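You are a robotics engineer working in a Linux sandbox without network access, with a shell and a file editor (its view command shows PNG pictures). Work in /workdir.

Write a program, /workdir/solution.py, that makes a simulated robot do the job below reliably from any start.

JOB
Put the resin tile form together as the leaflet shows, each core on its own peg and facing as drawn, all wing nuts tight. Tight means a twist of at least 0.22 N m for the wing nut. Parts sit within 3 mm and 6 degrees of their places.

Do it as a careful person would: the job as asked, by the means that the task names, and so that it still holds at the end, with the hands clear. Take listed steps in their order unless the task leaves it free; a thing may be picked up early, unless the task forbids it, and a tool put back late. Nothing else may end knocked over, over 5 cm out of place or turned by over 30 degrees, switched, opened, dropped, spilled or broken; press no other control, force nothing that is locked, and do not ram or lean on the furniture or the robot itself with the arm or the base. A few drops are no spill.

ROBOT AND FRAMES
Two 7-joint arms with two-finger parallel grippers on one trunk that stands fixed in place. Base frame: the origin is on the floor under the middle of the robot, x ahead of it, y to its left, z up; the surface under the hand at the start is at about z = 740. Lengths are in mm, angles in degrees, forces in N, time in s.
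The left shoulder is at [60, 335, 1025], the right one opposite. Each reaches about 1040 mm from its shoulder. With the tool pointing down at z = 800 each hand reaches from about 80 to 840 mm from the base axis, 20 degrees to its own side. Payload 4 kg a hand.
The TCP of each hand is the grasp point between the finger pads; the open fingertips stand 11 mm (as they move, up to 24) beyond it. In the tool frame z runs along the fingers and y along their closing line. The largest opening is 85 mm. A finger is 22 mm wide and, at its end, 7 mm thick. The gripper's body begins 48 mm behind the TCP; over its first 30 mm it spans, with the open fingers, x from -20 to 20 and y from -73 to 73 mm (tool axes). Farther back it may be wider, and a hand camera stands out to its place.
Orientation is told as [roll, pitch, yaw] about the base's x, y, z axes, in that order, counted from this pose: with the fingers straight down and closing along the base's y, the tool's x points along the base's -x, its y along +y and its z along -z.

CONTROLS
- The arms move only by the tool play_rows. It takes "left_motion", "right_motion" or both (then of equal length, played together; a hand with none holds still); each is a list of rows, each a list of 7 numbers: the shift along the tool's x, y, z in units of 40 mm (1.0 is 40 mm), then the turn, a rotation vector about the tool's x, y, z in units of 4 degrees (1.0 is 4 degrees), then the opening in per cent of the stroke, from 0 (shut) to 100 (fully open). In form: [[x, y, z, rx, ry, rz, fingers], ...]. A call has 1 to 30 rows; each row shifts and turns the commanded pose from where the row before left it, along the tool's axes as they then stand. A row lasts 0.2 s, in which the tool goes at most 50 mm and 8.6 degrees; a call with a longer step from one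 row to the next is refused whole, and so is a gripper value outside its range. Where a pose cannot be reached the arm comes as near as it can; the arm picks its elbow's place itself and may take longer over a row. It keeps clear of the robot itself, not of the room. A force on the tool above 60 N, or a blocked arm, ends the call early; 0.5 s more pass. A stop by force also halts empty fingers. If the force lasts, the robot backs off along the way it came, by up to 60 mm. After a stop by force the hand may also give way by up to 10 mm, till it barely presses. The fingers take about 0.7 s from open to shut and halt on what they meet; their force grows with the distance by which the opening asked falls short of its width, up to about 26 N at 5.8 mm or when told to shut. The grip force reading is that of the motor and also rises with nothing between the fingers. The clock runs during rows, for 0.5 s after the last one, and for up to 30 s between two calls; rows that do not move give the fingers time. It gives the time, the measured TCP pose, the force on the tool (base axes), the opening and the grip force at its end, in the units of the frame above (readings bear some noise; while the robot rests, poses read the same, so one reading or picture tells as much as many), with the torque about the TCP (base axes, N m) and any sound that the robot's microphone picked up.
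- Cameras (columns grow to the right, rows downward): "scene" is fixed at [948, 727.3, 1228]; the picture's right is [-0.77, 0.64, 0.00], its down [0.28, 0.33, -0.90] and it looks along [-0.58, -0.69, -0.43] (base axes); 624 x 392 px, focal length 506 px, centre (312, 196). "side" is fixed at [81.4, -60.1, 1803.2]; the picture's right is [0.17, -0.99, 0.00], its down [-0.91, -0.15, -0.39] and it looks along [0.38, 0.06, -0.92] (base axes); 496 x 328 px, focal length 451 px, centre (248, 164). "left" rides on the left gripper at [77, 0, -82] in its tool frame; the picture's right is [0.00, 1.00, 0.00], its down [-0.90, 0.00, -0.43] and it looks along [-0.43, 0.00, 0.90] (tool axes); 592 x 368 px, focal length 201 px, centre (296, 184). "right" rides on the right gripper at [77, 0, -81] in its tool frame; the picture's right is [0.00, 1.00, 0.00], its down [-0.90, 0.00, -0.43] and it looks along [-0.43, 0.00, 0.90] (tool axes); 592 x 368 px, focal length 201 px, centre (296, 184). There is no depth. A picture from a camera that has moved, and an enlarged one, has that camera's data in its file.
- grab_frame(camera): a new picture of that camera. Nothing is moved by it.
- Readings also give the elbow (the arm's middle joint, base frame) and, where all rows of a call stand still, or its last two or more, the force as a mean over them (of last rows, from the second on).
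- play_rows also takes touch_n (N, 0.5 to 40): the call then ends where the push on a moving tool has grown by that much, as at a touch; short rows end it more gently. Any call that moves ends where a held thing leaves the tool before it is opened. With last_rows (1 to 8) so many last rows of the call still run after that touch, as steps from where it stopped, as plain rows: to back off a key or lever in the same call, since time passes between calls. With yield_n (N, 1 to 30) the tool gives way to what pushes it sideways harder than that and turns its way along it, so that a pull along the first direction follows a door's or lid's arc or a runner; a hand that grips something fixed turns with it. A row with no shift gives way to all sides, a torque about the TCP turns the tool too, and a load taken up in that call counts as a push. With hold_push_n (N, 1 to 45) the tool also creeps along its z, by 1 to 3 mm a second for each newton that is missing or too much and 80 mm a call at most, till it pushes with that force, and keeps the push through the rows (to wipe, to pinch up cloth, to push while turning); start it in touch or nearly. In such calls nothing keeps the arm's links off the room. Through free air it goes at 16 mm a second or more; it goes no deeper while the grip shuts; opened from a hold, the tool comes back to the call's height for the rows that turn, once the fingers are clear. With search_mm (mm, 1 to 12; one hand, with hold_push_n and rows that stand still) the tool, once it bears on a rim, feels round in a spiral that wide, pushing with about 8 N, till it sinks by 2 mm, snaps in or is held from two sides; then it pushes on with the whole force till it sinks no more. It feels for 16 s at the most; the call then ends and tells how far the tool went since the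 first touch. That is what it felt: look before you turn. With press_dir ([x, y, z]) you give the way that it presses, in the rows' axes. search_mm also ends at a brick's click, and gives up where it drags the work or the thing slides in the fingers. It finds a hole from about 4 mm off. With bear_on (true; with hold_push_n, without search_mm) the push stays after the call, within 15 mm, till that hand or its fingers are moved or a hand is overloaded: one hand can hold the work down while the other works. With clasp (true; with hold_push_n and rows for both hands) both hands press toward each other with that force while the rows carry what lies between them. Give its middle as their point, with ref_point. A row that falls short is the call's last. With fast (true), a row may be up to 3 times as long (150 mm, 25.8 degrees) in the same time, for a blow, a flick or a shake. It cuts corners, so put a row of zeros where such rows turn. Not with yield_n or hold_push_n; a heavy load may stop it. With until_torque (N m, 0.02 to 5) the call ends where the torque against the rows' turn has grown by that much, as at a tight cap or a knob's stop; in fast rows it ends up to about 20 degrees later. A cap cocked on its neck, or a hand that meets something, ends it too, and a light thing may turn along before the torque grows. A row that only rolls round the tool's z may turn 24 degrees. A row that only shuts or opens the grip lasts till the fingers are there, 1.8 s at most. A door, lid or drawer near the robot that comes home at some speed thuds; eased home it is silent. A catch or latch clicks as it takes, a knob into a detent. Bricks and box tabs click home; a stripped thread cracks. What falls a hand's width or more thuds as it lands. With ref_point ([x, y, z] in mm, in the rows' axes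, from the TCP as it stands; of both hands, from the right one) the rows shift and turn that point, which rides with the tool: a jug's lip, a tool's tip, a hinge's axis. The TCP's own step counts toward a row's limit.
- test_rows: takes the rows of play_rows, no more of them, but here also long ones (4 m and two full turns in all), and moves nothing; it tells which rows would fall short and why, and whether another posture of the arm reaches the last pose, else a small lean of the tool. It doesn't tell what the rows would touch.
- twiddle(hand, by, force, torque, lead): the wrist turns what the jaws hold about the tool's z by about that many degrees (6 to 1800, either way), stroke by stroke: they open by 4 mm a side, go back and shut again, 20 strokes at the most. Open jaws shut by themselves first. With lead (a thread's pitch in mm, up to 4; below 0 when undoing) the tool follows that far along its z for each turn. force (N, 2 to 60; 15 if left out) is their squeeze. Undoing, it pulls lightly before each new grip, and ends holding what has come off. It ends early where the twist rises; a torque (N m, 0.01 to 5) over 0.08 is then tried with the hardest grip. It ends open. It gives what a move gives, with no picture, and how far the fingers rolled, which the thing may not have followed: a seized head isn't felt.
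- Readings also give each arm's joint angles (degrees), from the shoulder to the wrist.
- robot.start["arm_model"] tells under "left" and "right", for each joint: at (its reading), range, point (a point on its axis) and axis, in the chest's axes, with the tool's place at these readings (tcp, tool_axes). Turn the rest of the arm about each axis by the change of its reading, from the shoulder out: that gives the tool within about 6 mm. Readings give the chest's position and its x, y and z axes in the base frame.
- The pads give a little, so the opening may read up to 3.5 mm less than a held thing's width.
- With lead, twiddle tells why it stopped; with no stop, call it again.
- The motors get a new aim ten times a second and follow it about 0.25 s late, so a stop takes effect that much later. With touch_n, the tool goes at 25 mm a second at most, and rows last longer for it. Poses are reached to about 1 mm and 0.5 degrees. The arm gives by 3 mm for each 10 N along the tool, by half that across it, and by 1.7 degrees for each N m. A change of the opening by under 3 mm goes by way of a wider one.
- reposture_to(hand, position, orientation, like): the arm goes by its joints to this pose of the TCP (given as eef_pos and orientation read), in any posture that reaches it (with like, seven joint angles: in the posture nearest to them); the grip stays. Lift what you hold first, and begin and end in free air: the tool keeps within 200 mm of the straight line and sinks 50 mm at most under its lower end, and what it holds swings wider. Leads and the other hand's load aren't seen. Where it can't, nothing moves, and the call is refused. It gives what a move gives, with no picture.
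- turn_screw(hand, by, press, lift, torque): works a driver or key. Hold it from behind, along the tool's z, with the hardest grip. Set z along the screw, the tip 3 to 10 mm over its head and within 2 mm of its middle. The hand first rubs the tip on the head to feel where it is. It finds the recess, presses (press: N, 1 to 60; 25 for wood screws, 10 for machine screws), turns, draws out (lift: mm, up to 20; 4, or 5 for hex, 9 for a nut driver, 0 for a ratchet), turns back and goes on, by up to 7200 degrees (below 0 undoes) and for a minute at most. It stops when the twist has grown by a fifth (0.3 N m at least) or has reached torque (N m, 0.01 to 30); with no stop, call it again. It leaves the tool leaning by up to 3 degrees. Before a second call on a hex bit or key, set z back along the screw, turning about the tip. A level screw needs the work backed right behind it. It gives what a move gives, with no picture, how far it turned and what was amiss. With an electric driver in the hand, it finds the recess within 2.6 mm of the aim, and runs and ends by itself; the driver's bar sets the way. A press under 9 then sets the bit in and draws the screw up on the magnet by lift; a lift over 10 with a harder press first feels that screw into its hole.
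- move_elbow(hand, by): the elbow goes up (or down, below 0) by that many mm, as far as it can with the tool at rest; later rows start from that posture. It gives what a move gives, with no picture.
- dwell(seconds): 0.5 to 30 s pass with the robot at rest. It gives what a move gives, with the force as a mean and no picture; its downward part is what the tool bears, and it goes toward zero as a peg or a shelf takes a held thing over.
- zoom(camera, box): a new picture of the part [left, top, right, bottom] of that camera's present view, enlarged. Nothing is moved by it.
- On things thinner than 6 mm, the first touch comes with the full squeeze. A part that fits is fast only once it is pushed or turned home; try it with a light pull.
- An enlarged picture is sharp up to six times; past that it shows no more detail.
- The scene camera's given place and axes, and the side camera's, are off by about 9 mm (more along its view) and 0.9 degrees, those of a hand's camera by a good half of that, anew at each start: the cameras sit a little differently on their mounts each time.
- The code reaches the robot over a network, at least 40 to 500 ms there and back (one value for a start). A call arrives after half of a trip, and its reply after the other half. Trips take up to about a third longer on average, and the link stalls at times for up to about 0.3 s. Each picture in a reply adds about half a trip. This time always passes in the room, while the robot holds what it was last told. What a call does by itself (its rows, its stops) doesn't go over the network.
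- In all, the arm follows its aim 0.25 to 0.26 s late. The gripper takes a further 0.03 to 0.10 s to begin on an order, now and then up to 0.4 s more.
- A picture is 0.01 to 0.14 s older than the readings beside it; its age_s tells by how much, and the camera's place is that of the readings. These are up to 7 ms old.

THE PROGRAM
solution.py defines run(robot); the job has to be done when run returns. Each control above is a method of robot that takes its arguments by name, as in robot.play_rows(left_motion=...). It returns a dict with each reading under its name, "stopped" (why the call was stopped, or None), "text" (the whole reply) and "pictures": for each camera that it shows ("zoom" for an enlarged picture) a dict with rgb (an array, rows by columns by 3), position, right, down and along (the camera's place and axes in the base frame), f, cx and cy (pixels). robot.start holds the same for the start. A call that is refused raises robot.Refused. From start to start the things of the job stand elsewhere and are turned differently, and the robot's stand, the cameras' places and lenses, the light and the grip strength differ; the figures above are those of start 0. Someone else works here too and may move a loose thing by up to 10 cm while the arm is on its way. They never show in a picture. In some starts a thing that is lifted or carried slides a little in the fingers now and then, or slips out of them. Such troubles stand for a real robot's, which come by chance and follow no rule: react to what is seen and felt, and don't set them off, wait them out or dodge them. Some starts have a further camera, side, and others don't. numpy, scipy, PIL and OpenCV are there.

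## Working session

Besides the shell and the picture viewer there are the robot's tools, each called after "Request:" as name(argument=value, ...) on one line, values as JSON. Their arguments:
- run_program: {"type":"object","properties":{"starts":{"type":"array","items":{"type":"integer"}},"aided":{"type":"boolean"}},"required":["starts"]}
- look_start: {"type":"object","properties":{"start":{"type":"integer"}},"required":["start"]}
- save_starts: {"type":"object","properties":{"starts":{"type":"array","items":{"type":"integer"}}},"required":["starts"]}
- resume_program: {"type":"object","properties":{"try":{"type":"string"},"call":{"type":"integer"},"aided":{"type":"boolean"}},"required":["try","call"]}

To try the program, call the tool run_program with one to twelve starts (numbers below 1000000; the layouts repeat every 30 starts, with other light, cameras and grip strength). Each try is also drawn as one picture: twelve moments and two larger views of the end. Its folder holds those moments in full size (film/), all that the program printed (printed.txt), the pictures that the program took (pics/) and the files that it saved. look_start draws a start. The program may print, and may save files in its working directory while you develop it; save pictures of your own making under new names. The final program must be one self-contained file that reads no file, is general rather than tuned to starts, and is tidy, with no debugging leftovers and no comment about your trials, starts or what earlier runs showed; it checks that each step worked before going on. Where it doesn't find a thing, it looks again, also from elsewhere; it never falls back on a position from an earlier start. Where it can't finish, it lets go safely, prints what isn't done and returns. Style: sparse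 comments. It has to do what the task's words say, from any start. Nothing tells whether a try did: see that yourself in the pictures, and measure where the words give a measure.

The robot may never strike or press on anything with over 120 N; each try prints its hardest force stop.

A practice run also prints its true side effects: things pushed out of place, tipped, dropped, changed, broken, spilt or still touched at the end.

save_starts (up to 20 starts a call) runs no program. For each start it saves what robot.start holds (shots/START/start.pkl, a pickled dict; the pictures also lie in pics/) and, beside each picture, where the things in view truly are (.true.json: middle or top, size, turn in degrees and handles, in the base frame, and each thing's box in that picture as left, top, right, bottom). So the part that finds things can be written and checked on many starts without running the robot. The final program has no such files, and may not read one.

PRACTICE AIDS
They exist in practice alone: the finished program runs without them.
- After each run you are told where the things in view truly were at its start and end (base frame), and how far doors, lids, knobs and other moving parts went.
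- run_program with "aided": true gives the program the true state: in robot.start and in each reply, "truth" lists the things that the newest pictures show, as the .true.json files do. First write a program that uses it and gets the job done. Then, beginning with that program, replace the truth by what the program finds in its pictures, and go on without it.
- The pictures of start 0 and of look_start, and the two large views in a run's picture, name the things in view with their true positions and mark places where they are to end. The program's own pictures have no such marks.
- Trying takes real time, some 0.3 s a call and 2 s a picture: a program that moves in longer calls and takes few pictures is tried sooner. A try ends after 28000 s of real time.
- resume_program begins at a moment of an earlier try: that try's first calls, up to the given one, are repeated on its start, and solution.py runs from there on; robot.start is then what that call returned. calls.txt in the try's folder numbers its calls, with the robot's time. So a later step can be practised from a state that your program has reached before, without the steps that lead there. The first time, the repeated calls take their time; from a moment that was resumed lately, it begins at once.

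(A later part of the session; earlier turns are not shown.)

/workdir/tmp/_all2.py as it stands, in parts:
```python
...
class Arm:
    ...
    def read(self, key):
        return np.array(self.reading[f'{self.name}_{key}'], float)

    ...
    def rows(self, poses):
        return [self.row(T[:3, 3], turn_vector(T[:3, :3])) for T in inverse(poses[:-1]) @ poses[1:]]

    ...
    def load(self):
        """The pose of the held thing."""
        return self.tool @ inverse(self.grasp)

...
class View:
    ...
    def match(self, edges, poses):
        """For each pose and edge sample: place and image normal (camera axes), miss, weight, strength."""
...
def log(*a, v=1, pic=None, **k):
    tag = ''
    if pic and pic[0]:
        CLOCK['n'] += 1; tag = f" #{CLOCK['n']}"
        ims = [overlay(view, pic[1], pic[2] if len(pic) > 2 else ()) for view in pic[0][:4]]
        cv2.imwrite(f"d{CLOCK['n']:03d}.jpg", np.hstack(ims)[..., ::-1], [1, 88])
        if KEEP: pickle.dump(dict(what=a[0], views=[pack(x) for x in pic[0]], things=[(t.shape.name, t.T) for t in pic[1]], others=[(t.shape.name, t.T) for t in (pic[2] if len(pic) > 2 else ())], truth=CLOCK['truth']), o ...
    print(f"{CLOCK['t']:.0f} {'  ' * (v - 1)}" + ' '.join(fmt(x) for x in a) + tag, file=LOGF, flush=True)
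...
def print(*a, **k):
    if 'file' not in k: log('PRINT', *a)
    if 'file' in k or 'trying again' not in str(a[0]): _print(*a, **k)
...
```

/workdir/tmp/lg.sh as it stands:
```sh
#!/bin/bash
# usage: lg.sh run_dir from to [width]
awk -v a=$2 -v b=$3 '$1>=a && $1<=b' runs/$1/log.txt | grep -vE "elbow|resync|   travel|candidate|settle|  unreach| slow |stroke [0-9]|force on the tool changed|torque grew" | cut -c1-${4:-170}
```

```bash
cd /workdir; tmp/lg.sh 016_start5 1850 2120 210; grep -n "unreachable" runs/016_start5/log.txt | awk '$1+0>0' | sed -n '1,3p' | cut -c1-420; awk '$1>=1990 && $1<=2030' runs/016_start5/log.txt | grep -E "elbow|unreach|travel" | head -20 | cut -c1-400
```

```text
1856 hub missed 5.80
1871   locate wing nut 14 (0.67/93 0.73/103 0.73/103 0.73/103 0.72/101 0.43/35 0.39/28 0.39/26 0.16/-42)
1871 located wing nut [699.3 67.6 823.1]^[-0.0 0.0]26.5 0.67 moved (1.02 1.73) true[-0.3 -0.6 -0.1]y-153t0 #96
1871 nut False [0.9 0.4 0.3]^[0.0 0.0]26.6
1871 ===== wing nut [36.00 117.00 53.00] 3
1884   locate wing nut 14 (0.76/119 0.76/119 0.76/119 0.76/119 0.76/119 0.75/119 0.60/77 0.42/31 0.20/-29)
1884 located wing nut [699.5 67.7 823.1]^[-0.0 0.0]26.4 0.76 moved (0.20 0.14) true[-0.5 -0.7 -0.1]y-153t0 #97
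1896   bearings [-1.2 -0.5 3.5]^[-0.0 0.3]0.5
1934   locate wing nut 14 (0.70/101 0.71/101 0.71/101 0.71/101 0.63/81 0.44/35 0.34/9 0.28/-6 0.23/-23)
1934 located wing nut [699.4 67.9 823.1]^[-0.0 0.0]42.2 0.70 moved (1.19 25.08) true[-0.4 -0.9 -0.1]y42t0 #98
1948   locate wing nut 14 (0.73/96 0.76/104 0.76/104 0.76/104 0.75/102 0.71/92 0.47/41 0.52/27 0.25/-14)
1948 located wing nut [699.4 67.8 823.1]^[-0.0 0.0]42.0 0.73 moved (0.03 0.15) true[-0.4 -0.8 -0.1]y42t0 #99
1948 nut True [1.0 0.6 0.3]^[0.0 0.0]42.1
1948 ===== wing nut [-36.00 117.00 53.00] 0
1968   locate wing nut 14 (0.74/161 0.74/161 0.57/86 0.42/39 0.39/28 0.24/-20)
1968 located wing nut [468.8 -375.4 747.0]^[9.4 -89.7]-83.8 0.74 moved (0.45 1.88) true[344.2 -35.6 5.0]y27t38 #100
1968 plan right 9.05 None grasp [0.0 19.8 5.0]^[90.0 -0.0]-90.0 33.60 tool [463.7 -375.8 766.7]v[-0 -0]-174
1976 last look 0.85 (0.09 0.19) true[344.2 -35.7 5.0]y27t38 #101
1981   bearings [0.9 -5.1 -0.5]^[0.1 -0.0]0.5
1986 gripped 34.10 33.60 [0.9 -0.1 -0.4]^[-0.3 0.2]-0.0 F[-1.0 -0.5 0.0]T[0.02 0.01 0.01]
2004 in hand 34.10 0.90 [-1.0 0.0 -0.5][-0.0 0.1 0.0] | slid 0.90 [-1.3 0.1 -0.1][0.0 0.1 -0.0] true[-65.5 114.8 169.1]y42t0 #102
2004 put down [-140.0 -0.0 -2.8]^[0.0 36.0]90.0 [509.1 -49.7 781.0]v[0 -54]0 5.97
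2012   bearings [-0.7 0.6 0.5]^[-0.1 -0.1]-0.1
2017 lowered True at [0.2 0.4 -0.2]^[-0.1 0.0]0.1 F[-1.1 0.9 1.1]T[0.00 -0.04 0.00]
2023 ===== wing nut [-36.00 117.00 53.00] 1
2023 travel right [423.0 -101.6 876.6]v[-8 13]150 0
2023 travel right [474.2 -176.3 878.8]v[-7 -27]-165 0
2023 travel right [453.5 -128.9 883.5]v[10 -17]-180 0
2023 travel right [455.5 -109.6 887.7]v[10 -17]165 0
2023 travel right [455.9 -43.6 895.4]v[17 10]120 0
2023 travel right [441.2 -52.7 897.3]v[9 23]120 0
2023 travel right [458.4 -44.7 891.3]v[9 23]105 0
2023 travel right [438.7 -43.7 878.5]v[0 -0]150 0
2023 travel right [440.4 -110.0 877.5]v[0 -0]-165 0
2023 travel right [473.6 -76.5 899.6]v[10 -17]135 0
2023 no view [522.70 -49.40 763.77] 600
2023 travel right [447.0 21.2 884.0]v[-8 13]-180 0
2023 travel right [469.1 66.8 900.8]v[0 -0]165 0
2023 travel right [493.6 63.6 883.5]v[10 -17]-180 0
2023 travel right [464.4 -16.6 878.5]v[0 -0]-180 0
2023 travel right [522.8 74.0 875.9]v[-7 -27]150 0
2023 travel right [457.6 11.6 877.5]v[0 -0]165 0
2023 travel right [465.3 29.9 877.5]v[0 -0]150 0
2023 travel right [465.9 -4.5 919.7]v[-25 2]-165 0
2023 travel right [438.8 -18.0 897.1]v[-8 13]-180 0
2023 travel right [514.4 -57.1 881.8]v[-17 -10]-120 0
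2023 no view [522.70 -49.40 763.77] 600
2023 NOT located wing nut 14 0.00
2023 travel right [485.8 -84.4 1073.3]v[0 -0]90 0
2023 travel right [507.5 -71.1 1091.8]v[10 -17]90 0
2023 travel right [438.6 -121.3 1167.7]v[0 -0]120 0
2023 travel right [383.1 -147.9 964.3]v[-7 -27]-180 0
2023 travel right [430.0 -155.0 1058.1]v[27 -7]-150 0
2023 travel right [510.8 -159.5 1070.0]v[0 -0]-180 0
2023 travel right [497.5 -89.2 1200.6]v[21 -34]105 0
2023 travel right [488.4 -206.8 1053.2]v[17 10]-75 0
2023 travel right [607.0 -86.1 1070.0]v[0 -0]75 0
2023 travel right [483.7 -92.8 1190.5]v[17 10]75 0
2023 no view [522.70 -49.40 763.82] 392
2023 travel right [483.5 62.1 1073.3]v[0 -0]-180 0
2023 travel right [501.2 17.4 1070.8]v[-17 -10]-165 0
2023 travel right [521.5 -66.8 1086.2]v[0 -0]-105 0
2023 travel right [561.0 -66.9 1086.2]v[0 -0]-75 0
2023 travel right [438.4 -12.7 1070.0]v[0 -0]-105 0
2023 travel right [380.0 -480.0 1030.0]v[0 -0]-90 0
2023 PRINT wing nut: the right hand finds no way; trying again
2023 ===== wing nut [-36.00 117.00 53.00] 2
2023 travel right [427.1 -121.3 880.8]v[-8 13]165 0
2023 travel right [426.0 -137.6 917.2]v[-8 13]165 0
2023 travel right [433.2 -119.5 913.0]v[-8 13]150 0
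2023 travel right [441.1 -148.0 946.3]v[0 -0]165 0
2023 travel right [493.9 -196.2 884.3]v[-7 -27]-150 0
2023 travel right [478.2 -81.3 900.8]v[0 -0]120 0
2023 travel right [424.6 -158.1 962.7]v[-8 13]165 0
2023 travel right [466.1 -37.1 877.5]v[0 -0]135 0
2023 travel right [476.0 -119.3 876.5]v[-8 13]165 0
2023 travel right [460.1 -92.3 903.1]v[-8 13]120 0
2023 no view [522.70 -49.40 763.77] 600
2023 travel right [453.0 48.9 900.8]v[0 -0]-180 0
2023 travel right [468.7 23.1 892.1]v[-17 -10]-180 0
2023 travel right [471.8 42.0 886.8]v[-17 -10]165 0
2023 travel right [452.3 -14.8 878.9]v[0 -0]-180 0
2023 travel right [451.7 -27.1 877.5]v[0 -0]-165 0
2023 travel right [458.2 -31.1 886.4]v[-8 13]-135 0
2023 travel right [452.4 -2.6 919.7]v[-25 2]-165 0
2023 travel right [477.6 -13.2 905.1]v[-17 -10]-150 0
2023 travel right [449.8 1.0 916.6]v[0 -0]-180 0
2023 travel right [492.3 75.2 880.3]v[-17 -10]135 0
2023 no view [522.70 -49.40 763.77] 600
2023 NOT located wing nut 14 0.00
2023 travel right [505.3 -89.1 1073.3]v[0 -0]90 0
2023 travel right [527.1 -75.8 1091.8]v[10 -17]90 0
2023 travel right [481.3 -119.6 1167.7]v[0 -0]105 0
2023 travel right [440.3 -219.0 1158.9]v[-17 -10]-180 0
2023 travel right [471.8 -124.2 1166.5]v[10 -17]135 0
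2023 travel right [550.4 -127.4 1001.0]v[10 -17]75 0
2023 travel right [453.8 -157.3 1154.6]v[10 -17]165 0
2023 travel right [526.2 -203.8 1052.1]v[17 10]-60 0
2023 travel right [457.9 -68.1 1183.7]v[0 -0]135 0
2023 travel right [520.5 -165.4 1072.2]v[10 -17]-105 0
2023 no view [522.70 -49.40 763.82] 373
2023 travel right [474.1 28.6 1073.3]v[0 -0]-150 0
2023 travel right [488.6 4.7 1077.5]v[-17 -10]-150 0
2023 travel right [471.0 -16.5 1077.5]v[-17 -10]-180 0
2023 travel right [439.7 -12.0 1065.5]v[0 -0]-90 0
2023 travel right [420.0 -9.4 1065.5]v[0 -0]-105 0
2023 travel right [482.4 -79.4 1087.3]v[-17 -10]-165 0
2023 travel right [366.8 -52.5 970.3]v[-7 -27]-180 0
2023 travel right [373.8 88.9 1137.9]v[10 -17]-165 0
2023 travel right [419.7 15.4 1158.0]v[0 -0]-90 0
2023 travel right [478.8 8.4 1189.5]v[27 -7]-180 0
2023 no view [522.70 -49.40 763.82] 338
2023 NOT located wing nut 115 0.00
2023 PRINT wing nut: a wing nut is not where it was; trying again
2023 ===== wing nut [-36.00 117.00 53.00] 3
2023 travel right [822.6 -398.3 894.6]v[18 -22]90 0
2023 travel right [724.5 -503.6 894.5]v[-20 2]150 0
2023 travel right [716.9 -520.8 901.0]v[-20 2]165 0
2023 travel right [862.7 -443.7 927.3]v[-4 -40]75 0
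2023 travel right [745.7 -416.5 883.4]v[20 -2]135 0
2023 travel right [854.9 -422.9 955.3]v[16 -42]75 0
2023 travel right [745.2 -546.5 887.1]v[-22 -18]-180 0
2023 travel right [843.0 -439.4 879.9]v[18 -22]75 0
2023 travel right [731.8 -434.2 875.8]v[0 -0]165 0
2023 travel right [832.1 -389.3 919.2]v[-2 -20]90 0
2023 no view [814.40 -410.90 751.77] 300
2023 travel right [812.8 -258.6 885.0]v[-2 -20]135 0
2023 travel right [847.4 -262.2 881.4]v[-4 -40]135 0
2023 travel right [870.1 -427.1 914.2]v[-24 -38]-90 0
2023 travel right [829.4 -306.6 907.8]v[-2 -20]120 0
2023 travel right [882.2 -254.1 932.4]v[-24 -38]105 0
2023 travel right [757.3 -329.4 875.8]v[0 -0]150 0
2023 travel right [749.7 -347.8 875.8]v[0 -0]165 0
2023 travel right [798.3 -271.8 927.4]v[-2 -20]165 0
2023 travel right [788.3 -361.9 895.1]v[-22 -18]-165 0
2023 travel right [867.7 -324.7 901.1]v[-24 -38]105 0
2023 no view [814.40 -410.90 751.77] 338
2023 NOT located wing nut 14 0.00
2023 travel right [667.2 -432.3 1038.2]v[0 -0]90 0
2023 travel right [720.3 -467.0 1049.9]v[18 -22]165 0
2023 travel right [731.2 -445.2 1053.9]v[-2 -20]60 0
2023 travel right [709.7 -446.9 1061.4]v[-22 -18]-180 0
2023 travel right [659.8 -458.7 1129.3]v[-2 -20]90 0
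2023 travel right [718.4 -365.0 1063.2]v[18 -22]165 0
2023 travel right [586.9 -547.9 1107.4]v[-22 -18]165 0
2023 travel right [621.7 -408.8 1008.2]v[-2 -20]90 0
2023 travel right [603.1 -411.4 1001.6]v[-2 -20]105 0
2023 travel right [700.6 -463.5 1154.0]v[-4 -40]75 0
2023 no view [814.42 -410.88 751.81] 135
2023 travel right [804.1 -283.9 976.3]v[-22 -18]90 0
2023 travel right [719.9 -359.2 1057.0]v[-22 -18]-165 0
2023 travel right [814.0 -242.5 1151.6]v[-24 -38]90 0
2023 travel right [672.5 -250.4 1015.0]v[-20 2]90 0
2023 travel right [764.7 -378.0 1182.4]v[-24 -38]-120 0
2023 travel right [644.4 -234.9 1098.7]v[-4 -40]150 0
2023 travel right [604.7 -256.2 1101.1]v[18 -22]-165 0
2023 travel right [689.7 -226.7 1112.9]v[-22 -18]75 0
2023 travel right [380.0 -480.0 1030.0]v[0 -0]-90 0
2023 PRINT wing nut: the right hand finds no way; trying again
2023 ===== wing nut [-36.00 117.00 53.00] 4
2023 travel right [829.2 -401.1 886.6]v[18 -22]105 0
2023 travel right [869.7 -420.2 943.0]v[16 -42]90 0
2023 travel right [795.0 -375.8 881.9]v[18 -22]135 0
2023 travel right [894.2 -466.9 975.2]v[-4 -40]75 0
2023 travel right [777.7 -399.2 882.4]v[18 -22]105 0
2023 travel right [707.5 -457.7 895.3]v[0 -0]135 0
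2023 travel right [741.6 -463.4 876.5]v[-20 2]165 0
2023 travel right [796.4 -412.7 901.6]v[-2 -20]135 0
2023 travel right [809.7 -374.0 932.5]v[18 -22]120 0
2023 travel right [826.4 -367.9 941.5]v[18 -22]105 0
2023 no view [814.40 -410.90 751.77] 300
2023 travel right [783.0 -256.9 885.0]v[-2 -20]135 0
2023 travel right [769.4 -306.0 876.2]v[-22 -18]150 0
2023 travel right [744.7 -328.6 875.8]v[0 -0]150 0
2023 travel right [787.4 -307.3 901.6]v[-2 -20]135 0
2023 travel right [826.8 -425.7 899.7]v[-22 -18]-90 0
2023 travel right [828.2 -226.5 938.7]v[-4 -40]120 0
2023 travel right [782.3 -316.7 903.3]v[-2 -20]135 0
2023 travel right [819.7 -287.4 912.6]v[-2 -20]105 0
2023 travel right [767.5 -284.5 924.1]v[-22 -18]150 0
2023 travel right [830.7 -261.3 924.3]v[-24 -38]120 0
2023 no view [814.40 -410.90 751.77] 382
2023 NOT located wing nut 14 0.00
2023 travel right [699.3 -399.1 981.2]v[0 -0]90 0
2023 travel right [711.3 -572.2 1144.6]v[-22 -18]-180 0
2023 travel right [637.7 -478.8 1022.7]v[18 -22]-165 0
2023 travel right [633.9 -444.6 1126.3]v[-2 -20]120 0
2023 travel right [621.9 -434.0 1136.6]v[0 -0]105 0
2023 travel right [690.8 -533.5 1026.3]v[18 -22]-105 0
2023 travel right [709.3 -537.2 1032.8]v[18 -22]-90 0
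2023 travel right [624.3 -531.4 1110.4]v[18 -22]-135 0
2023 travel right [675.7 -556.0 1123.5]v[18 -22]-90 0
2023 no view [814.42 -410.88 751.81] 51
2023 travel right [795.4 -285.6 975.6]v[-22 -18]90 0
2023 travel right [708.1 -343.2 1048.1]v[-22 -18]-180 0
2023 travel right [718.7 -267.2 1129.4]v[-22 -18]135 0
2023 travel right [701.5 -255.3 1137.4]v[18 -22]-180 0
2023 travel right [803.7 -189.4 1013.3]v[-24 -38]105 0
2023 travel right [694.1 -318.6 1142.5]v[-22 -18]-180 0
2023 travel right [695.4 -336.8 1150.5]v[-22 -18]-165 0
2023 travel right [712.8 -433.8 1054.6]v[-2 -20]-165 0
2023 travel right [790.9 -144.2 1099.9]v[-24 -38]105 0
2023 travel right [604.1 -274.9 1099.9]v[-22 -18]135 0
2023 no view [814.42 -410.88 751.81] 242
2023 NOT located wing nut 115 0.00
2023 PRINT wing nut: a wing nut is not where it was; trying again
2023 ===== wing nut [-36.00 117.00 53.00] 5
2023 travel right [653.9 -538.5 877.1]v[19 -7]30 0
2023 travel right [488.4 -573.1 874.8]v[5 14]165 0
2023 travel right [656.2 -596.3 889.5]v[0 -0]15 0
2023 travel right [607.3 -503.8 883.2]v[19 -7]75 0
2023 travel right [656.9 -554.9 914.4]v[19 -7]30 0
2023 travel right [582.8 -535.1 893.9]v[5 14]75 0
2023 travel right [488.6 -609.3 910.9]v[5 14]-180 0
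2023 travel right [544.5 -549.7 889.5]v[0 -0]120 0
2023 travel right [498.4 -539.2 865.7]v[0 -0]165 0
2023 travel right [504.3 -550.6 866.8]v[0 -0]-180 0
2023 no view [564.36 -517.00 747.73] 300
2023 travel right [472.5 -437.7 889.5]v[0 -0]-165 0
2023 travel right [488.0 -456.4 883.8]v[-26 -12]-180 0
2023 travel right [468.7 -417.1 936.1]v[0 -0]-165 0
2023 travel right [474.3 -502.8 866.8]v[0 -0]-165 0
2023 travel right [476.3 -435.5 936.1]v[0 -0]-150 0
2023 travel right [473.4 -465.2 900.7]v[5 14]-135 0
2023 travel right [471.4 -499.4 879.5]v[-19 7]-180 0
2023 travel right [450.9 -410.7 955.1]v[5 14]-165 0
2023 travel right [460.2 -440.9 955.8]v[-19 7]-165 0
2023 travel right [520.2 -482.1 883.3]v[-7 -19]-135 0
2023 no view [564.36 -517.00 747.73] 533
2023 NOT located wing nut 14 0.00
2023 travel right [570.5 -557.8 1057.2]v[0 -0]90 0
2023 travel right [471.0 -554.7 1046.9]v[0 -0]90 0
2023 travel right [585.6 -572.9 1167.8]v[12 -26]105 0
2023 travel right [505.7 -624.1 1151.6]v[0 -0]150 0
2023 travel right [448.4 -582.3 1138.7]v[0 -0]90 0
2023 travel right [548.5 -516.7 1167.6]v[0 -0]105 0
2023 travel right [514.3 -536.4 1167.6]v[0 -0]135 0
2023 travel right [572.2 -460.2 1172.5]v[0 -0]90 0
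2023 travel right [514.9 -598.6 1161.2]v[19 -7]150 0
2023 travel right [521.9 -639.0 1138.7]v[0 -0]15 0
2023 no view [564.36 -517.00 747.78] 131
2023 travel right [579.6 -386.2 966.9]v[-26 -12]90 0
2023 travel right [500.2 -438.1 1051.5]v[-26 -12]-180 0
2023 travel right [551.7 -450.3 990.4]v[-19 7]-90 0
2023 travel right [501.8 -455.8 1060.5]v[-26 -12]-165 0
2023 travel right [495.1 -429.9 1066.2]v[19 -7]-180 0
2023 travel right [561.2 -534.1 1070.1]v[0 -0]-90 0
2023 travel right [584.3 -383.0 1046.9]v[0 -0]165 0
2023 travel right [498.1 -389.4 956.2]v[-26 -12]90 0
2023 travel right [460.6 -373.1 1018.4]v[-26 -12]105 0
2023 travel right [567.3 -540.8 1077.2]v[-7 -19]-105 0
2023 no view [564.36 -517.00 747.78] 322
2023 NOT located wing nut 115 0.00
2023 PRINT wing nut: a wing nut is not where it was; trying again
2023 ===== wing nut [-36.00 117.00 53.00] 6
2023 travel right [380.0 -480.0 1030.0]v[0 -0]-90 0
2023 PRINT wing nut: the right hand finds no way; trying again
2023 ===== wing nut [-36.00 117.00 53.00] 7
2023 travel right [380.0 -480.0 1030.0]v[0 -0]-90 0
2023 PRINT wing nut: the right hand finds no way; trying again
2023 ===== wing nut [-36.00 117.00 53.00] 8
2023 travel right [380.0 -480.0 1030.0]v[0 -0]-90 0
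2023 PRINT wing nut: the right hand finds no way; trying again
2023 ===== wing nut [-36.00 117.00 53.00] 9
2023 travel right [380.0 -480.0 1030.0]v[0 -0]-90 0
2023 PRINT wing nut: the right hand finds no way; trying again
2023 ===== wing nut [-36.00 117.00 53.00] 10
2023 travel right [380.0 -480.0 1030.0]v[0 -0]-90 0
2023 PRINT wing nut: the right hand finds no way; trying again
2023 ===== wing nut [-36.00 117.00 53.00] 11
2023 travel right [380.0 -480.0 1030.0]v[0 -0]-90 0
2023 PRINT wing nut: the right hand finds no way; trying again
2023 ===== wing nut [-36.00 117.00 53.00] 12
2023 travel right [380.0 -480.0 1030.0]v[0 -0]-90 0
2023 PRINT wing nut: the right hand finds no way; trying again
2023 ===== wing nut [-36.00 117.00 53.00] 13
2023 travel right [380.0 -480.0 1030.0]v[0 -0]-90 0
2023 PRINT wing nut: the right hand finds no way; trying again
2023 ===== wing nut [-36.00 117.00 53.00] 14
2023 travel right [380.0 -480.0 1030.0]v[0 -0]-90 0
2023 PRINT wing nut: the right hand finds no way; trying again
2023 ===== wing nut [-36.00 117.00 53.00] 15
2023 travel right [380.0 -480.0 1030.0]v[0 -0]-90 0
2023 PRINT wing nut: the right hand finds no way; trying again
2023 ===== wing nut [-36.00 117.00 53.00] 16
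2023 travel right [380.0 -480.0 1030.0]v[0 -0]-90 0
2023 PRINT wing nut: the right hand finds no way; trying again
2023 ===== wing nut [-36.00 117.00 53.00] 17
2023 travel right [380.0 -480.0 1030.0]v[0 -0]-90 0
2023 PRINT wing nut: the right hand finds no way; trying again
2023 ===== wing nut [-36.00 117.00 53.00] 18
2023 travel right [380.0 -480.0 1030.0]v[0 -0]-90 0
2023 PRINT wing nut: the right hand finds no way; trying again
2023 ===== wing nut [-36.00 117.00 53.00] 19
2023 travel right [380.0 -480.0 1030.0]v[0 -0]-90 0
2023 PRINT wing nut: the right hand finds no way; trying again
2023 PRINT Stopped: a wing nut could not be put in its place
2023 travel right [380.0 -480.0 1030.0]v[0 -0]-90 0
2023 PRINT While clearing the hands: the right hand finds no way
2023 PRINT Not done: 3 x wing nut.
2023 END real 11674.29 calls 2099 cpu 401.63 {'play_rows': 3027, 'test_rows': 6498, 'zoom': 665}
533:808   unreachable [656.6 21.7 905.0]v[0 -10]-180 [58.00 74.00 46.00] right hand would fall short: row 4, 5, 6, 7 (row 4: joint 4 at its end (1 is at the shoulder); short by 71.0 mm and 8.0 degrees; another posture of the arm reaches the last pose)
534:808   unreachable [656.6 21.7 905.0]v[0 -10]-180 [58.00 74.00 46.00] right hand would fall short: row 4, 5, 6, 7, 8 (row 4: joint 4 at its end (1 is at the shoulder); short by 5.0 mm and 1.0 degrees; another posture of the arm reaches the last pose)
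889:2023   unreachable [423.0 -101.6 876.6]v[-8 13]150 [199.00 73.00 82.00] right hand would fall short: row 1, 2, 3, 4, 5, 6 (row 1: the arm would meet the robot's body; short by 77.0 mm and 0.0 degrees; another posture of the arm reaches the last pose)
2004     elbow [-22.00 64.00 1148.00] [103.00 72.00 86.00 128.00 -116.00 30.00 -132.00] [82.00 68.00 -32.00]
2004   travel right [509.1 -49.7 809.0]v[0 -54]0 5
2010     elbow [-19.00 81.00 1057.00] [102.00 85.00 81.00 128.00 -129.00 34.00 -132.00] [80.00 72.00 -21.00]
2023   unreachable [423.0 -101.6 876.6]v[-8 13]150 [199.00 73.00 82.00] right hand would fall short: row 1, 2, 3, 4, 5, 6 (row 1: the arm would meet the robot's body; short by 77.0 mm and 0.0 degrees; another posture of the arm reaches the last pose)
2023   unreachable [423.0 -101.6 876.6]v[-8 13]150 [199.00 73.00 82.00] right hand would fall short: row 1, 2, 3, 4, 5, 6, 7, 8, 9 (row 1: the arm would meet the robot's body; short by 69.0 mm and 0.0 degrees; another posture of the arm reaches the last pose)
2023   unreachable [423.0 -101.6 876.6]v[-8 13]150 [199.00 73.00 82.00] right hand would fall short: row 1, 2, 3, 4, 5, 6, 11, 12, 13, 14, 15, 16 (row 1: the arm would meet the robot's body; short by 77.0 mm and 0.0 degrees; another posture of the arm reaches the last pose)
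2023   unreachable [423.0 -101.6 876.6]v[-8 13]150 [199.00 73.00 82.00] right hand would fall short: row 1, 2, 3, 4, 5, 6 (row 1: the arm would meet the robot's body; short by 137.0 mm and 0.0 degrees; another posture of the arm reaches the last pose)
2023   unreachable [423.0 -101.6 876.6]v[-8 13]150 [199.00 73.00 82.00] right hand would fall short: row 1, 2, 3, 4, 5, 6, 11, 12, 13, 14, 15, 16 (row 1: the arm would meet the robot's body; short by 77.0 mm and 0.0 degrees; another posture of the arm reaches the last pose)
2023   unreachable [423.0 -101.6 876.6]v[-8 13]150 [199.00 73.00 82.00] right hand would fall short: row 1, 2, 3, 4, 5, 6 (row 1: the arm would meet the robot's body; short by 137.0 mm and 0.0 degrees; another posture of the arm reaches the last pose)
2023 travel right [423.0 -101.6 876.6]v[-8 13]150 0
2023   unreachable [474.2 -176.3 878.8]v[-7 -27]-165 [89.00 48.00 87.00] right hand would fall short: row 1, 2, 3, 4, 5, 6, 7, 8, 9, 10, 11, 12, 13, 14 (row 1: the arm would meet the robot's body; short by 77.0 mm and 0.0 degrees; another posture of the arm reaches the last pose)
2023   unreachable [474.2 -176.3 878.8]v[-7 -27]-165 [89.00 48.00 87.00] right hand would fall short: row 1, 2, 3, 4, 5, 6, 7, 8, 9, 10 (row 1: the arm would meet the robot's body; short by 69.0 mm and 0.0 degrees; another posture of the arm reaches the last pose)
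2023   unreachable [474.2 -176.3 878.8]v[-7 -27]-165 [89.00 48.00 87.00] right hand would fall short: row 1, 2, 3, 4, 5, 11, 12, 13, 14, 15, 16, 28, 29, 30 (row 1: the arm would meet the robot's body; short by 77.0 mm and 0.0 degrees; another posture of the arm reaches the last pose)
2023   unreachable [474.2 -176.3 878.8]v[-7 -27]-165 [89.00 48.00 87.00] right hand would fall short: row 1, 2, 3, 4, 5, 6 (row 1: the arm would meet the robot's body; short by 137.0 mm and 0.0 degrees; another posture of the arm reaches the last pose)
2023   unreachable [474.2 -176.3 878.8]v[-7 -27]-165 [89.00 48.00 87.00] right hand would fall short: row 1, 2, 3, 4, 5, 6, 11, 12, 13, 14, 15, 16, 28, 29, 30 (row 1: the arm would meet the robot's body; short by 77.0 mm and 0.0 degrees; another posture of the arm reaches the last pose)
2023   unreachable [474.2 -176.3 878.8]v[-7 -27]-165 [89.00 48.00 87.00] right hand would fall short: row 1, 2, 3, 4, 5, 6 (row 1: the arm would meet the robot's body; short by 137.0 mm and 0.0 degrees; another posture of the arm reaches the last pose)
2023 travel right [474.2 -176.3 878.8]v[-7 -27]-165 0
2023   unreachable [453.5 -128.9 883.5]v[10 -17]-180 [103.00 30.00 77.00] right hand would fall short: row 1, 2, 3, 4, 5, 6 (row 1: the arm would meet the robot's body; short by 77.0 mm and 0.0 degrees; another posture of the arm reaches the last pose)
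2023   unreachable [453.5 -128.9 883.5]v[10 -17]-180 [103.00 30.00 77.00] right hand would fall short: row 1, 2, 3, 4, 5, 6, 7, 8, 9 (row 1: the arm would meet the robot's body; short by 69.0 mm and 0.0 degrees; another posture of the arm reaches the last pose)
2023   unreachable [453.5 -128.9 883.5]v[10 -17]-180 [103.00 30.00 77.00] right hand would fall short: row 1, 2, 3, 4, 5, 11, 12, 13, 14, 15, 16 (row 1: the arm would meet the robot's body; short by 77.0 mm and 0.0 degrees; another posture of the arm reaches the last pose)
```

```bash
cd /workdir; cat > tmp/lg.sh <<'EOF'
#!/bin/bash
# usage: lg.sh run_dir from to [width] [maxlines]
awk -v a=$2 -v b=$3 '$1>=a && $1<=b' runs/$1/log.txt | grep -vE "elbow|resync| travel|candidate|settle|  unreach| slow |stroke [0-9]|force on the tool changed|torque grew|bearings|  locate " | cut -c1-${4:-170} | head -${5:-70}
EOF
awk '$1>=1600 && $1<=2023' runs/016_start5/log.txt | grep -E "elbow|  travel" | grep -v stroke | tail -44 | cut -c1-130 | sed 's/\.00//g' | paste - - | cut -c1-200
```

```text
1636   travel left [697.8 67.6 875.8]v[0 0]-150 5	1641     elbow [418 213 1212] [19 64 -12 32 11 85 -56] [27 87 -60]
1656   travel left [698.4 67.2 870.7]v[0 -0]-150 5	1663     elbow [402 163 1203] [27 64 19 32 -17 86 -47] [27 86 -60]
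1751   travel left [646.0 -14.8 936.2]v[-18 8]165 5	1756     elbow [379 155 1234] [30 60 32 35 -47 93 3] [31 87 -14]
1756   travel left [599.2 107.1 928.0]v[0 -0]-150 5	1762     elbow [290 107 1299] [46 49 51 68 -36 79 -28] [114 75 -69]
1762   travel left [653.6 -11.6 938.8]v[-18 8]165 5	1770     elbow [391 163 1225] [28 61 30 31 -46 94 2] [25 89 -14]
1770   travel left [592.6 103.7 930.6]v[0 -0]-150 5	1776     elbow [289 108 1302] [46 48 50 68 -35 79 -30] [117 75 -70]
1776   travel left [698.4 67.2 870.7]v[0 -0]-153 5	1783     elbow [387 126 1193] [33 66 45 34 -41 89 -36] [27 86 -57]
1861   travel left [627.5 4.1 927.8]v[0 -0]165 5	1865     elbow [334 114 1263] [40 55 30 44 -24 85 -4] [46 86 -25]
1865   travel left [686.6 205.9 912.0]v[-8 -18]120 5	1871     elbow [331 352 1346] [-3 41 -22 80 15 42 40] [172 45 28]
1871   travel left [627.4 57.9 928.3]v[0 -0]120 5	1879     elbow [360 210 1299] [23 50 -8 52 6 79 32] [70 82 22]
1879   travel left [724.8 199.2 912.4]v[-8 -18]120 5	1884     elbow [351 320 1331] [3 44 -11 71 5 46 48] [135 50 32]
1884   travel left [698.4 67.2 870.7]v[0 -0]-154 5	1894     elbow [396 151 1206] [29 64 26 33 -23 85 -41] [27 86 -57]
1923   travel left [795.5 46.0 935.4]v[-8 -18]60 5	1928     elbow [418 233 1224] [16 62 -20 29 19 70 94] [23 71 91]
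1928   travel left [673.7 188.2 905.8]v[-18 8]75 5	1934     elbow [416 370 1250] [-5 59 -28 46 4 83 94] [58 83 92]
1934   travel left [640.3 38.9 928.3]v[0 -0]135 5	1942     elbow [340 130 1266] [36 55 29 44 -24 86 29] [51 85 7]
1942   travel left [680.5 194.3 909.0]v[-8 -18]135 5	1948     elbow [305 217 1349] [26 40 27 82 -31 45 56] [176 45 11]
1948   travel left [380.0 480.0 1030.0]v[0 -0]90 5	1957     elbow [120 334 1440] [1 8 30 102 -4 72 120] [200 75 92]
1957   travel right [383.6 -473.9 886.5]v[0 -0]-180 5	1962     elbow [248 -279 1397] [17 27 56 119 -29 50 56] [126 50 8]
1962   travel right [384.7 -310.4 870.9]v[2 15]-165 5	1968     elbow [260 -199 1372] [35 34 49 111 -26 64 43] [164 62 12]
1968   travel right [463.6 -375.7 806.7]v[-0 -0]-174 5	1976     elbow [314 -234 1349] [22 39 44 114 -41 42 52] [148 42 25]
1989   travel right [509.3 -49.6 884.0]v[0 -54]0 5	2004     elbow [-22 64 1148] [103 72 86 128 -116 30 -132] [82 68 -32]
2004   travel right [509.1 -49.7 809.0]v[0 -54]0 5	2010     elbow [-19 81 1057] [102 85 81 128 -129 34 -132] [80 72 -21]
```

```bash
cd /workdir; cat > tmp/elb.py <<'EOF'
import re,glob,sys,numpy as np
for f in sorted(glob.glob('runs/016_start*/log.txt')):
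    L=open(f).read().split('\n'); rows=[]; arm=None
    for l in L:
        m=re.match(r'(\d+)\s+travel (\w+)',l)
        if m: arm=m.group(2)
        m=re.match(r'(\d+)\s+elbow \[(.*?)\] \[(.*?)\]',l)
        if m: rows.append((int(m.group(1)),arm,np.array(m.group(2).split(),float),np.array(m.group(3).split(),float)))
    out=[]
    for a,s in (('left',1),('right',-1)):
        e=np.array([r[2] for r in rows if r[1]==a])
        if len(e): out.append(f"{a} n={len(e)} y*side min {np.min(s*e[:,1]):.0f} p5 {np.percentile(s*e[:,1],5):.0f} med {np.median(s*e[:,1]):.0f} max {np.max(s*e[:,1]):.0f} zmin {e[:,2].min():.0f} xmin {e[:,0].min():.0f}")
    print(f.split('/')[1],' | '.join(out))
EOF
python tmp/elb.py
```

```text
016_start10 left n=243 y*side min -7 p5 50 med 301 max 675 zmin 1189 xmin -105 | right n=334 y*side min -11 p5 62 med 335 max 695 zmin 1137 xmin 1
016_start11 left n=68 y*side min -25 p5 39 med 229 max 600 zmin 1148 xmin -52 | right n=59 y*side min 109 p5 139 med 344 max 622 zmin 1078 xmin 34
016_start13 left n=120 y*side min -25 p5 28 med 146 max 514 zmin 1206 xmin 55 | right n=115 y*side min 14 p5 94 med 317 max 652 zmin 1168 xmin 28
016_start15 left n=41 y*side min -18 p5 34 med 175 max 347 zmin 1180 xmin -32 | right n=94 y*side min 39 p5 113 med 329 max 647 zmin 1183 xmin -20
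016_start19 left n=368 y*side min -87 p5 83 med 340 max 716 zmin 1062 xmin -165 | right n=354 y*side min -78 p5 34 med 246 max 584 zmin 1111 xmin 40
016_start21 left n=136 y*side min -9 p5 42 med 225 max 644 zmin 1216 xmin -65 | right n=99 y*side min -30 p5 22 med 238 max 491 zmin 1166 xmin 41
016_start27 left n=75 y*side min -35 p5 -2 med 166 max 613 zmin 1165 xmin -125 | right n=154 y*side min 20 p5 139 med 326 max 681 zmin 1104 xmin 8
016_start28 left n=72 y*side min -32 p5 14 med 238 max 448 zmin 1189 xmin -20 | right n=97 y*side min 33 p5 107 med 354 max 695 zmin 974 xmin 78
016_start5 left n=77 y*side min -19 p5 8 med 163 max 428 zmin 1178 xmin -4 | right n=115 y*side min -81 p5 106 med 261 max 664 zmin 1057 xmin -22
016_start6 left n=118 y*side min 10 p5 55 med 203 max 602 zmin 1168 xmin 48 | right n=116 y*side min 120 p5 344 med 479 max 733 zmin 1086 xmin -35
016_start7 left n=191 y*side min 1 p5 18 med 224 max 587 zmin 1117 xmin 56 | right n=167 y*side min -20 p5 5 med 225 max 627 zmin 1194 xmin 65
016_start9 left n=103 y*side min -20 p5 46 med 232 max 738 zmin 1104 xmin -67 | right n=45 y*side min -18 p5 21 med 276 max 531 zmin 1206 xmin 45
```

```bash
cd /workdir; awk '$1>=1340 && $1<=1420' runs/016_start19/log.txt | grep -vE "candidate|settle|bearings|  locate" | sed 's/\.00//g' | cut -c1-230 | head -30; grep -l "blocked" runs/01*/log.txt; ls runs/016_start19 | grep -vE "^d[0-9]|^scan" | head
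```

```text
1343     elbow [119 252 1433] [55 13 31 96 -37 70 78] [229 60 48]
1343 located yellow core [369.7 -225.4 766.2]^[-90.0 -0.1]-44.9 0.90 moved (66.64 90.06) true[-0.7 0.4 -0.2]y0t90 #94
1343   travel left [407.5 -233.0 878.9]v[0 -0]60 5
1350     elbow [206 5 1244] [67 58 26 46 -22 80 71] [49 82 51]
1350   travel left [444.0 -77.3 870.2]v[0 -0]-15 5
1356     elbow [327 181 1310] [30 47 -32 76 26 65 130] [149 65 129]
1356 located yellow core [369.4 -225.5 766.2]^[89.9 3.4]137.2 0.68 moved (0.30 177.89) true[-0.4 0.5 -0.2]y0t90 #95
1356   travel left [437.5 -76.8 871.1]v[0 -0]-15 5
1362     elbow [324 180 1316] [30 47 -33 76 26 64 129] [154 65 129]
1362   travel left [459.5 -303.2 890.9]v[-17 -10]15 5
1368     elbow [297 74 1256] [48 57 -25 51 24 56 96] [68 57 94]
1368 located yellow core [369.6 -225.2 766.2]^[89.9 4.9]138.1 0.57 moved (0.38 0.94) true[-0.6 0.2 -0.2]y0t90 #96
1368 plan right 9.34 0 grasp [14.4 -14.4 35.2]v[21 21]135 22 tool [371.5 -260.3 786.5]v[60 3]-87
1368   travel left [380.0 480.0 1030.0]v[0 -0]90 5
1380     elbow [103 359 1445] [-27 7 -2 101 0 71 115] [204 75 92]
1380   travel right [373.4 -294.9 806.5]v[60 3]-87 5
1385   stop call 790 stopped in row 9 (right hand): the arm was blocked (upper arm on something outside); the commanded pose is now the measured one
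1385 PRINT yellow core: stopped in row 9 (right hand): the arm was blocked (upper arm on something outside); the commanded pose is now the measured one; trying again
1385 ===== yellow core [0 -25 28] 3
1385   travel right [437.5 -56.9 871.6]v[0 -0]0 5
1391     elbow [325 -294 1352] [9 40 -43 96 32 57 116] [225 56 -118]
1391   travel right [301.7 -393.5 871.6]v[0 -0]-180 5
1398     elbow [129 -352 1439] [-14 10 2 135 -0 35 15] [24 42 26]
1398 located yellow core [370.5 -225.4 765.6]^[-90.1 -0.7]-44.0 0.55 moved (1.07 177.30) true[-1.5 0.4 0.4]y0t90 #97
1398   travel right [294.7 -392.9 869.9]v[0 -0]-180 5
1405     elbow [124 -352 1440] [-14 9 2 136 -0 34 16] [18 41 26]
1405   travel right [292.1 -58.2 869.9]v[0 -0]-180 5
1411     elbow [183 -231 1415] [40 22 -12 117 6 41 -56] [124 48 83]
1411 located yellow core [368.6 -225.7 766.2]^[90.0 0.2]-134.8 0.68 moved (2.02 179.71) true[0.4 0.7 -0.2]y0t90 #98
1411 plan right 7.50 None grasp [-14.0 -14.0 23.6]v[28 -28]-135 22 tool [368.6 -249.2 786.0]v[50 0]90
runs/013_start14/log.txt
runs/013_start3/log.txt
runs/016_start19/log.txt
calls.txt
film
film.png
log.txt
pics
printed.txt
solution.py
```

```bash
cd /workdir; sed -n '786,791p' runs/016_start19/calls.txt | cut -c1-400; grep -h " board " runs/016_start*/log.txt | grep -v candidate| cut -c1-60; python - <<'EOF'
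import pickle,numpy as np
s=pickle.load(open('shots/19/start.pkl','rb'))
np.set_printoptions(precision=2,suppress=True)
for k,v in s['arm_model']['right'].items(): print(k,np.array(v).tolist())
print([k for k in s if k not in('pictures',)])
EOF
```

```text
786 1369.0 s zoom
787 1375.0 s test_rows
788 1380.2 s play_rows
789 1381.0 s test_rows
790 1385.0 s play_rows
791 1386.1 s test_rows
137 board [511.6 51.5 770.4]^[-0.0 0.0]0.1 [801.4 84.6 876.9
130 board [612.5 -50.8 768.8]^[0.0 0.0]-0.1 [903.4 -87.1 876
146 board [513.0 -49.5 769.4]^[0.0 0.0]0.1 [802.8 22.4 875.8
131 board [612.0 -100.3 769.6]^[0.0 0.0]0.0 [920.2 -51.5 877
120 board [512.2 99.1 770.0]^[-0.0 0.0]-0.1 [827.2 80.5 873.
133 board [511.7 51.1 770.6]^[0.0 0.0]-0.0 [797.9 -2.0 877.3
130 board [511.8 -49.3 770.0]^[0.0 0.0]0.1 [804.0 15.0 881.4
140 board [561.8 -49.1 769.6]^[-0.0 0.0]0.1 [838.0 -18.5 875
129 board [663.2 -49.5 769.8]^[0.0 0.0]0.0 [966.3 -74.0 877.
144 board [512.3 -49.8 770.1]^[0.0 0.0]-0.1 [771.0 -119.0 87
147 board [511.7 -0.9 770.0]^[-0.0 0.0]-0.1 [786.2 1.4 875.7
134 board [562.3 99.6 769.4]^[0.0 0.0]0.0 [840.3 241.6 877.2
at [-8.6, 32.21, -46.68, 79.42, 23.33, 78.22, 141.66]
range [[-175.0, 175.0], [-126.0, 126.0], [-175.0, 175.0], [2.0, 145.0], [-175.0, 175.0], [-117.0, 117.0], [-175.0, 175.0]]
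point [[60.0, -330.0, -128.4], [59.2, -335.3, 0.0], [169.1, -358.4, 178.0], [276.8, -370.2, 358.5], [433.6, -238.8, 318.4], [514.8, -174.3, 296.7], [514.7, -174.2, 129.3]]
axis [[0.0, 0.0, 1.0], [0.1495, 0.9888, 0.0], [-0.5271, 0.0797, -0.8461], [-0.506, 0.7704, 0.3878], [-0.7679, -0.6072, 0.2042], [-0.6202, 0.7844, 0.0001], [0.0001, 0.0, 1.0]]
slides [False, False, False, False, False, False, False]
tcp [514.7, -174.2, -12.8]
tool_axes [[-1.0, 0.0001, 0.0001], [0.0001, 1.0, 0.0], [-0.0001, 0.0, -1.0]]
['stopped', 'text', 't', 'left_eef_pos', 'left_orientation', 'left_ft_force', 'left_wrist_torque', 'left_grip_width', 'left_gripper_force', 'left_joint angles', 'left_elbow', 'right_eef_pos', 'right_orientation', 'right_ft_force', 'right_wrist_torque', 'right_grip_width', 'right_gripper_force', 'right_joint angles', 'right_elbow', 'chest position', 'chest axes', 'arm_model']
```

```bash
cd /workdir; cat > tmp/elb2.py <<'EOF'
import re,glob,sys,numpy as np
R=[]
for f in sorted(glob.glob('runs/016_start*/log.txt')):
    L=open(f).read().split('\n'); by=0; prev={}
    for l in L:
        m=re.match(r'\d+ board \[(\S+) (\S+)',l)
        if m: by=float(m.group(2))
        m=re.match(r'(\d+)\s+travel (\w+) \[(.*?)\]v\[(.*?)\](\S+) (\d+)',l)
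        if m: arm=m.group(2); p=np.array(m.group(3).split(),float); lean=np.array(m.group(4).split(),float); yaw=float(m.group(5))
        m=re.match(r'(\d+)\s+elbow \[(.*?)\] \[(.*?)\] \[(.*?)\]',l)
        if m:
            e,q,n=(np.array(m.group(k).split(),float) for k in (2,3,4)); s=1 if arm=='left' else -1
            R.append(dict(run=f.split('/')[1][9:],t=int(m.group(1)),arm=arm,s=s,p=p,lean=lean,yaw=yaw,e=e,q=q,n=n,by=by,prev=prev.get(arm))); prev[arm]=R[-1]
import pickle; pickle.dump(R,open('tmp/travels.pkl','wb'))
print(len(R))
X=[r for r in R if r['s']*r['e'][1]>640 or (r['s']<0 and r['e'][1]-r['by']<-690)]
print(len(X))
for r in X[::max(1,len(X)//28)]: print(r['run'],r['t'],r['arm'][0],'gap',850-r['s']*(r['e'][1]-r['by']),'e',r['e'].astype(int),'p',r['p'].astype(int),r['lean'].astype(int),int(r['yaw']),'q',r['q'].astype(int),r['n'].astype(int))
EOF
python tmp/elb2.py
```

```text
3361
70
10 70 l gap 189.0 e [  65  661 1286] p [ 305  636 1050] [-8 13] 90 q [-87  53 -94  78  46 113  92] [168  96 119]
10 3303 l gap 244.5 e [  34  657 1285] p [ 328  555 1047] [0 0] 90 q [ -92   52 -112   98   48  101   72] [210  78 107]
10 3534 r gap 129.5 e [ 136 -669 1263] p [ 380 -480 1030] [0 0] -90 q [ -75   56 -113  100   52  103   53] [202  75 -92]
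10 3642 r gap 109.5 e [  56 -689 1247] p [ 343 -460  963] [20  0] -90 q [ -89   59 -101  108   39   82   70] [ 161   66 -112]
10 3994 l gap 226.5 e [ 149  675 1248] p [ 380  480 1030] [0 0] 90 q [ -73   59 -115  100   54  105   52] [202  75  92]
10 4060 l gap 245.5 e [  41  656 1291] p [ 328  555 1047] [0 0] 90 q [ -91   52 -110   97   48  101   73] [210  78 107]
10 4162 r gap 117.5 e [  47 -681 1251] p [ 343 -460  963] [20  0] -90 q [ -90   58 -100  107   38   82   71] [ 161   66 -112]
10 4880 r gap 145.5 e [  88 -653 1293] p [ 328 -452 1047] [0 0] -90 q [ -82   51 -119  106   44  100   51] [172  77 -90]
13 1071 r gap 247.5 e [ 269 -652 1199] p [ 538 -505  833] [0 0] -96 q [-56  66 -77  89  66  78  57] [211  55 -79]
19 1830 l gap 305.1 e [ 173  644 1283] p [392 565 813] [-21   7] 149 q [-69  53 -44  92  21  65  51] [224  64  57]
19 4901 l gap 264.1 e [ 177  685 1216] p [ 380  480 1030] [0 0] 90 q [ -70   64 -121  100   57  113   45] [204  75  92]
19 4964 l gap 308.1 e [ -92  641 1266] p [205 730 889] [0 0] -135 q [-114   56  -83  102   58   78  -28] [188  55  -3]
19 5005 l gap 287.1 e [  86  662 1284] p [344 488 984] [0 0] 90 q [ -84   53 -108  110   50   91   57] [153  66  93]
19 5220 l gap 289.1 e [  77  660 1287] p [344 488 984] [0 0] 90 q [ -84   52 -107  111   49   90   58] [153  66  93]
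19 5419 l gap 294.1 e [  77  655 1291] p [344 488 984] [0 0] 90 q [ -85   52 -106  111   49   89   59] [153  66  93]
19 5680 l gap 242.10000000000002 e [  53  707 1216] p [344 618 984] [0 0] 90 q [ -89   64 -109   97   61  104   74] [216  69 112]
19 5902 l gap 265.1 e [ 166  684 1231] p [ 380  480 1030] [0 0] 90 q [ -71   61 -119  100   54  110   47] [204  75  92]
19 5976 l gap 287.1 e [  85  662 1280] p [344 488 984] [0 0] 90 q [ -83   53 -108  110   50   91   56] [153  66  93]
21 69 l gap 206.0 e [  64  644 1306] p [ 307  636 1050] [-8 13] 90 q [-87  49 -89  78  42 111  96] [166  96 119]
27 420 r gap 256.29999999999995 e [ 292 -643 1184] p [ 584 -443  898] [20  2] -90 q [-52  69 -82  69  48  87  75] [ 140   72 -101]
27 677 r gap 218.29999999999995 e [ 251 -681 1151] p [ 384 -235  797] [60  7] -83 q [-60  73 -52 115  -2  41 120] [ 126   47 -152]
28 180 r gap 256.1 e [ 113 -643 1301] p [ 380 -480 1030] [0 0] -90 q [ -78   50 -107  100   47   96   59] [204  75 -92]
28 1002 r gap 204.10000000000002 e [ 272 -695 1015] p [ 446 -243  881] [54 15] -75 q [-58  92 -96  98  39  73  70] [ 213   66 -133]
5 382 r gap 235.5 e [ 138 -664 1270] p [ 380 -480 1030] [0 0] -90 q [ -74   55 -113  100   51  103   53] [205  75 -92]
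6 187 r gap 240.79999999999995 e [ 126 -659 1279] p [ 380 -480 1030] [0 0] -90 q [100 -53  67 103  48 100  55] [201  75 -93]
6 536 r gap 206.79999999999995 e [ 200 -693 1189] p [ 380 -480 1030] [0 0] -90 q [110 -68  53 103  56 118  41] [201  75 -93]
6 772 r gap 212.79999999999995 e [ 269 -687 1109] p [ 593 -573  896] [20 -4] -90 q [119 -79  81  61  65  98  85] [  96   77 -115]
6 977 r gap 230.79999999999995 e [ 233 -669 1201] p [ 550 -649  905] [0 0] -150 q [116 -67  97  68  66  93  27] [122  72 -47]
6 1084 r gap 241.79999999999995 e [ 299 -658 1135] p [ 515 -432  843] [0 0] -66 q [124 -76  85 100  75  92  68] [ 211   52 -100]
6 1369 r gap 235.79999999999995 e [ 129 -664 1272] p [ 380 -480 1030] [0 0] -90 q [100 -55  66 103  49 101  55] [201  75 -93]
6 1643 r gap 207.79999999999995 e [ 201 -692 1188] p [ 380 -480 1030] [0 0] -90 q [110 -68  53 103  56 118  41] [201  75 -93]
6 1893 r gap 217.79999999999995 e [ 161 -682 1229] p [ 398 -506  808] [0 0] -177 q [104 -62 101 119  69  68 -33] [120  40   8]
6 2120 r gap 205.79999999999995 e [ 167 -694 1208] p [ 261 -510  889] [-8 24] -135 q [105 -65  84 121  54 104  -1] [111  71 -32]
6 2347 r gap 206.79999999999995 e [ 206 -693 1186] p [ 380 -480 1030] [0 0] -90 q [110 -68  53 103  56 118  41] [201  75 -93]
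9 106 l gap 183.0 e [ 138  667 1266] p [ 380  480 1030] [0 0] 90 q [ -75   56 -113  100   52  103   54] [204  75  92]
```

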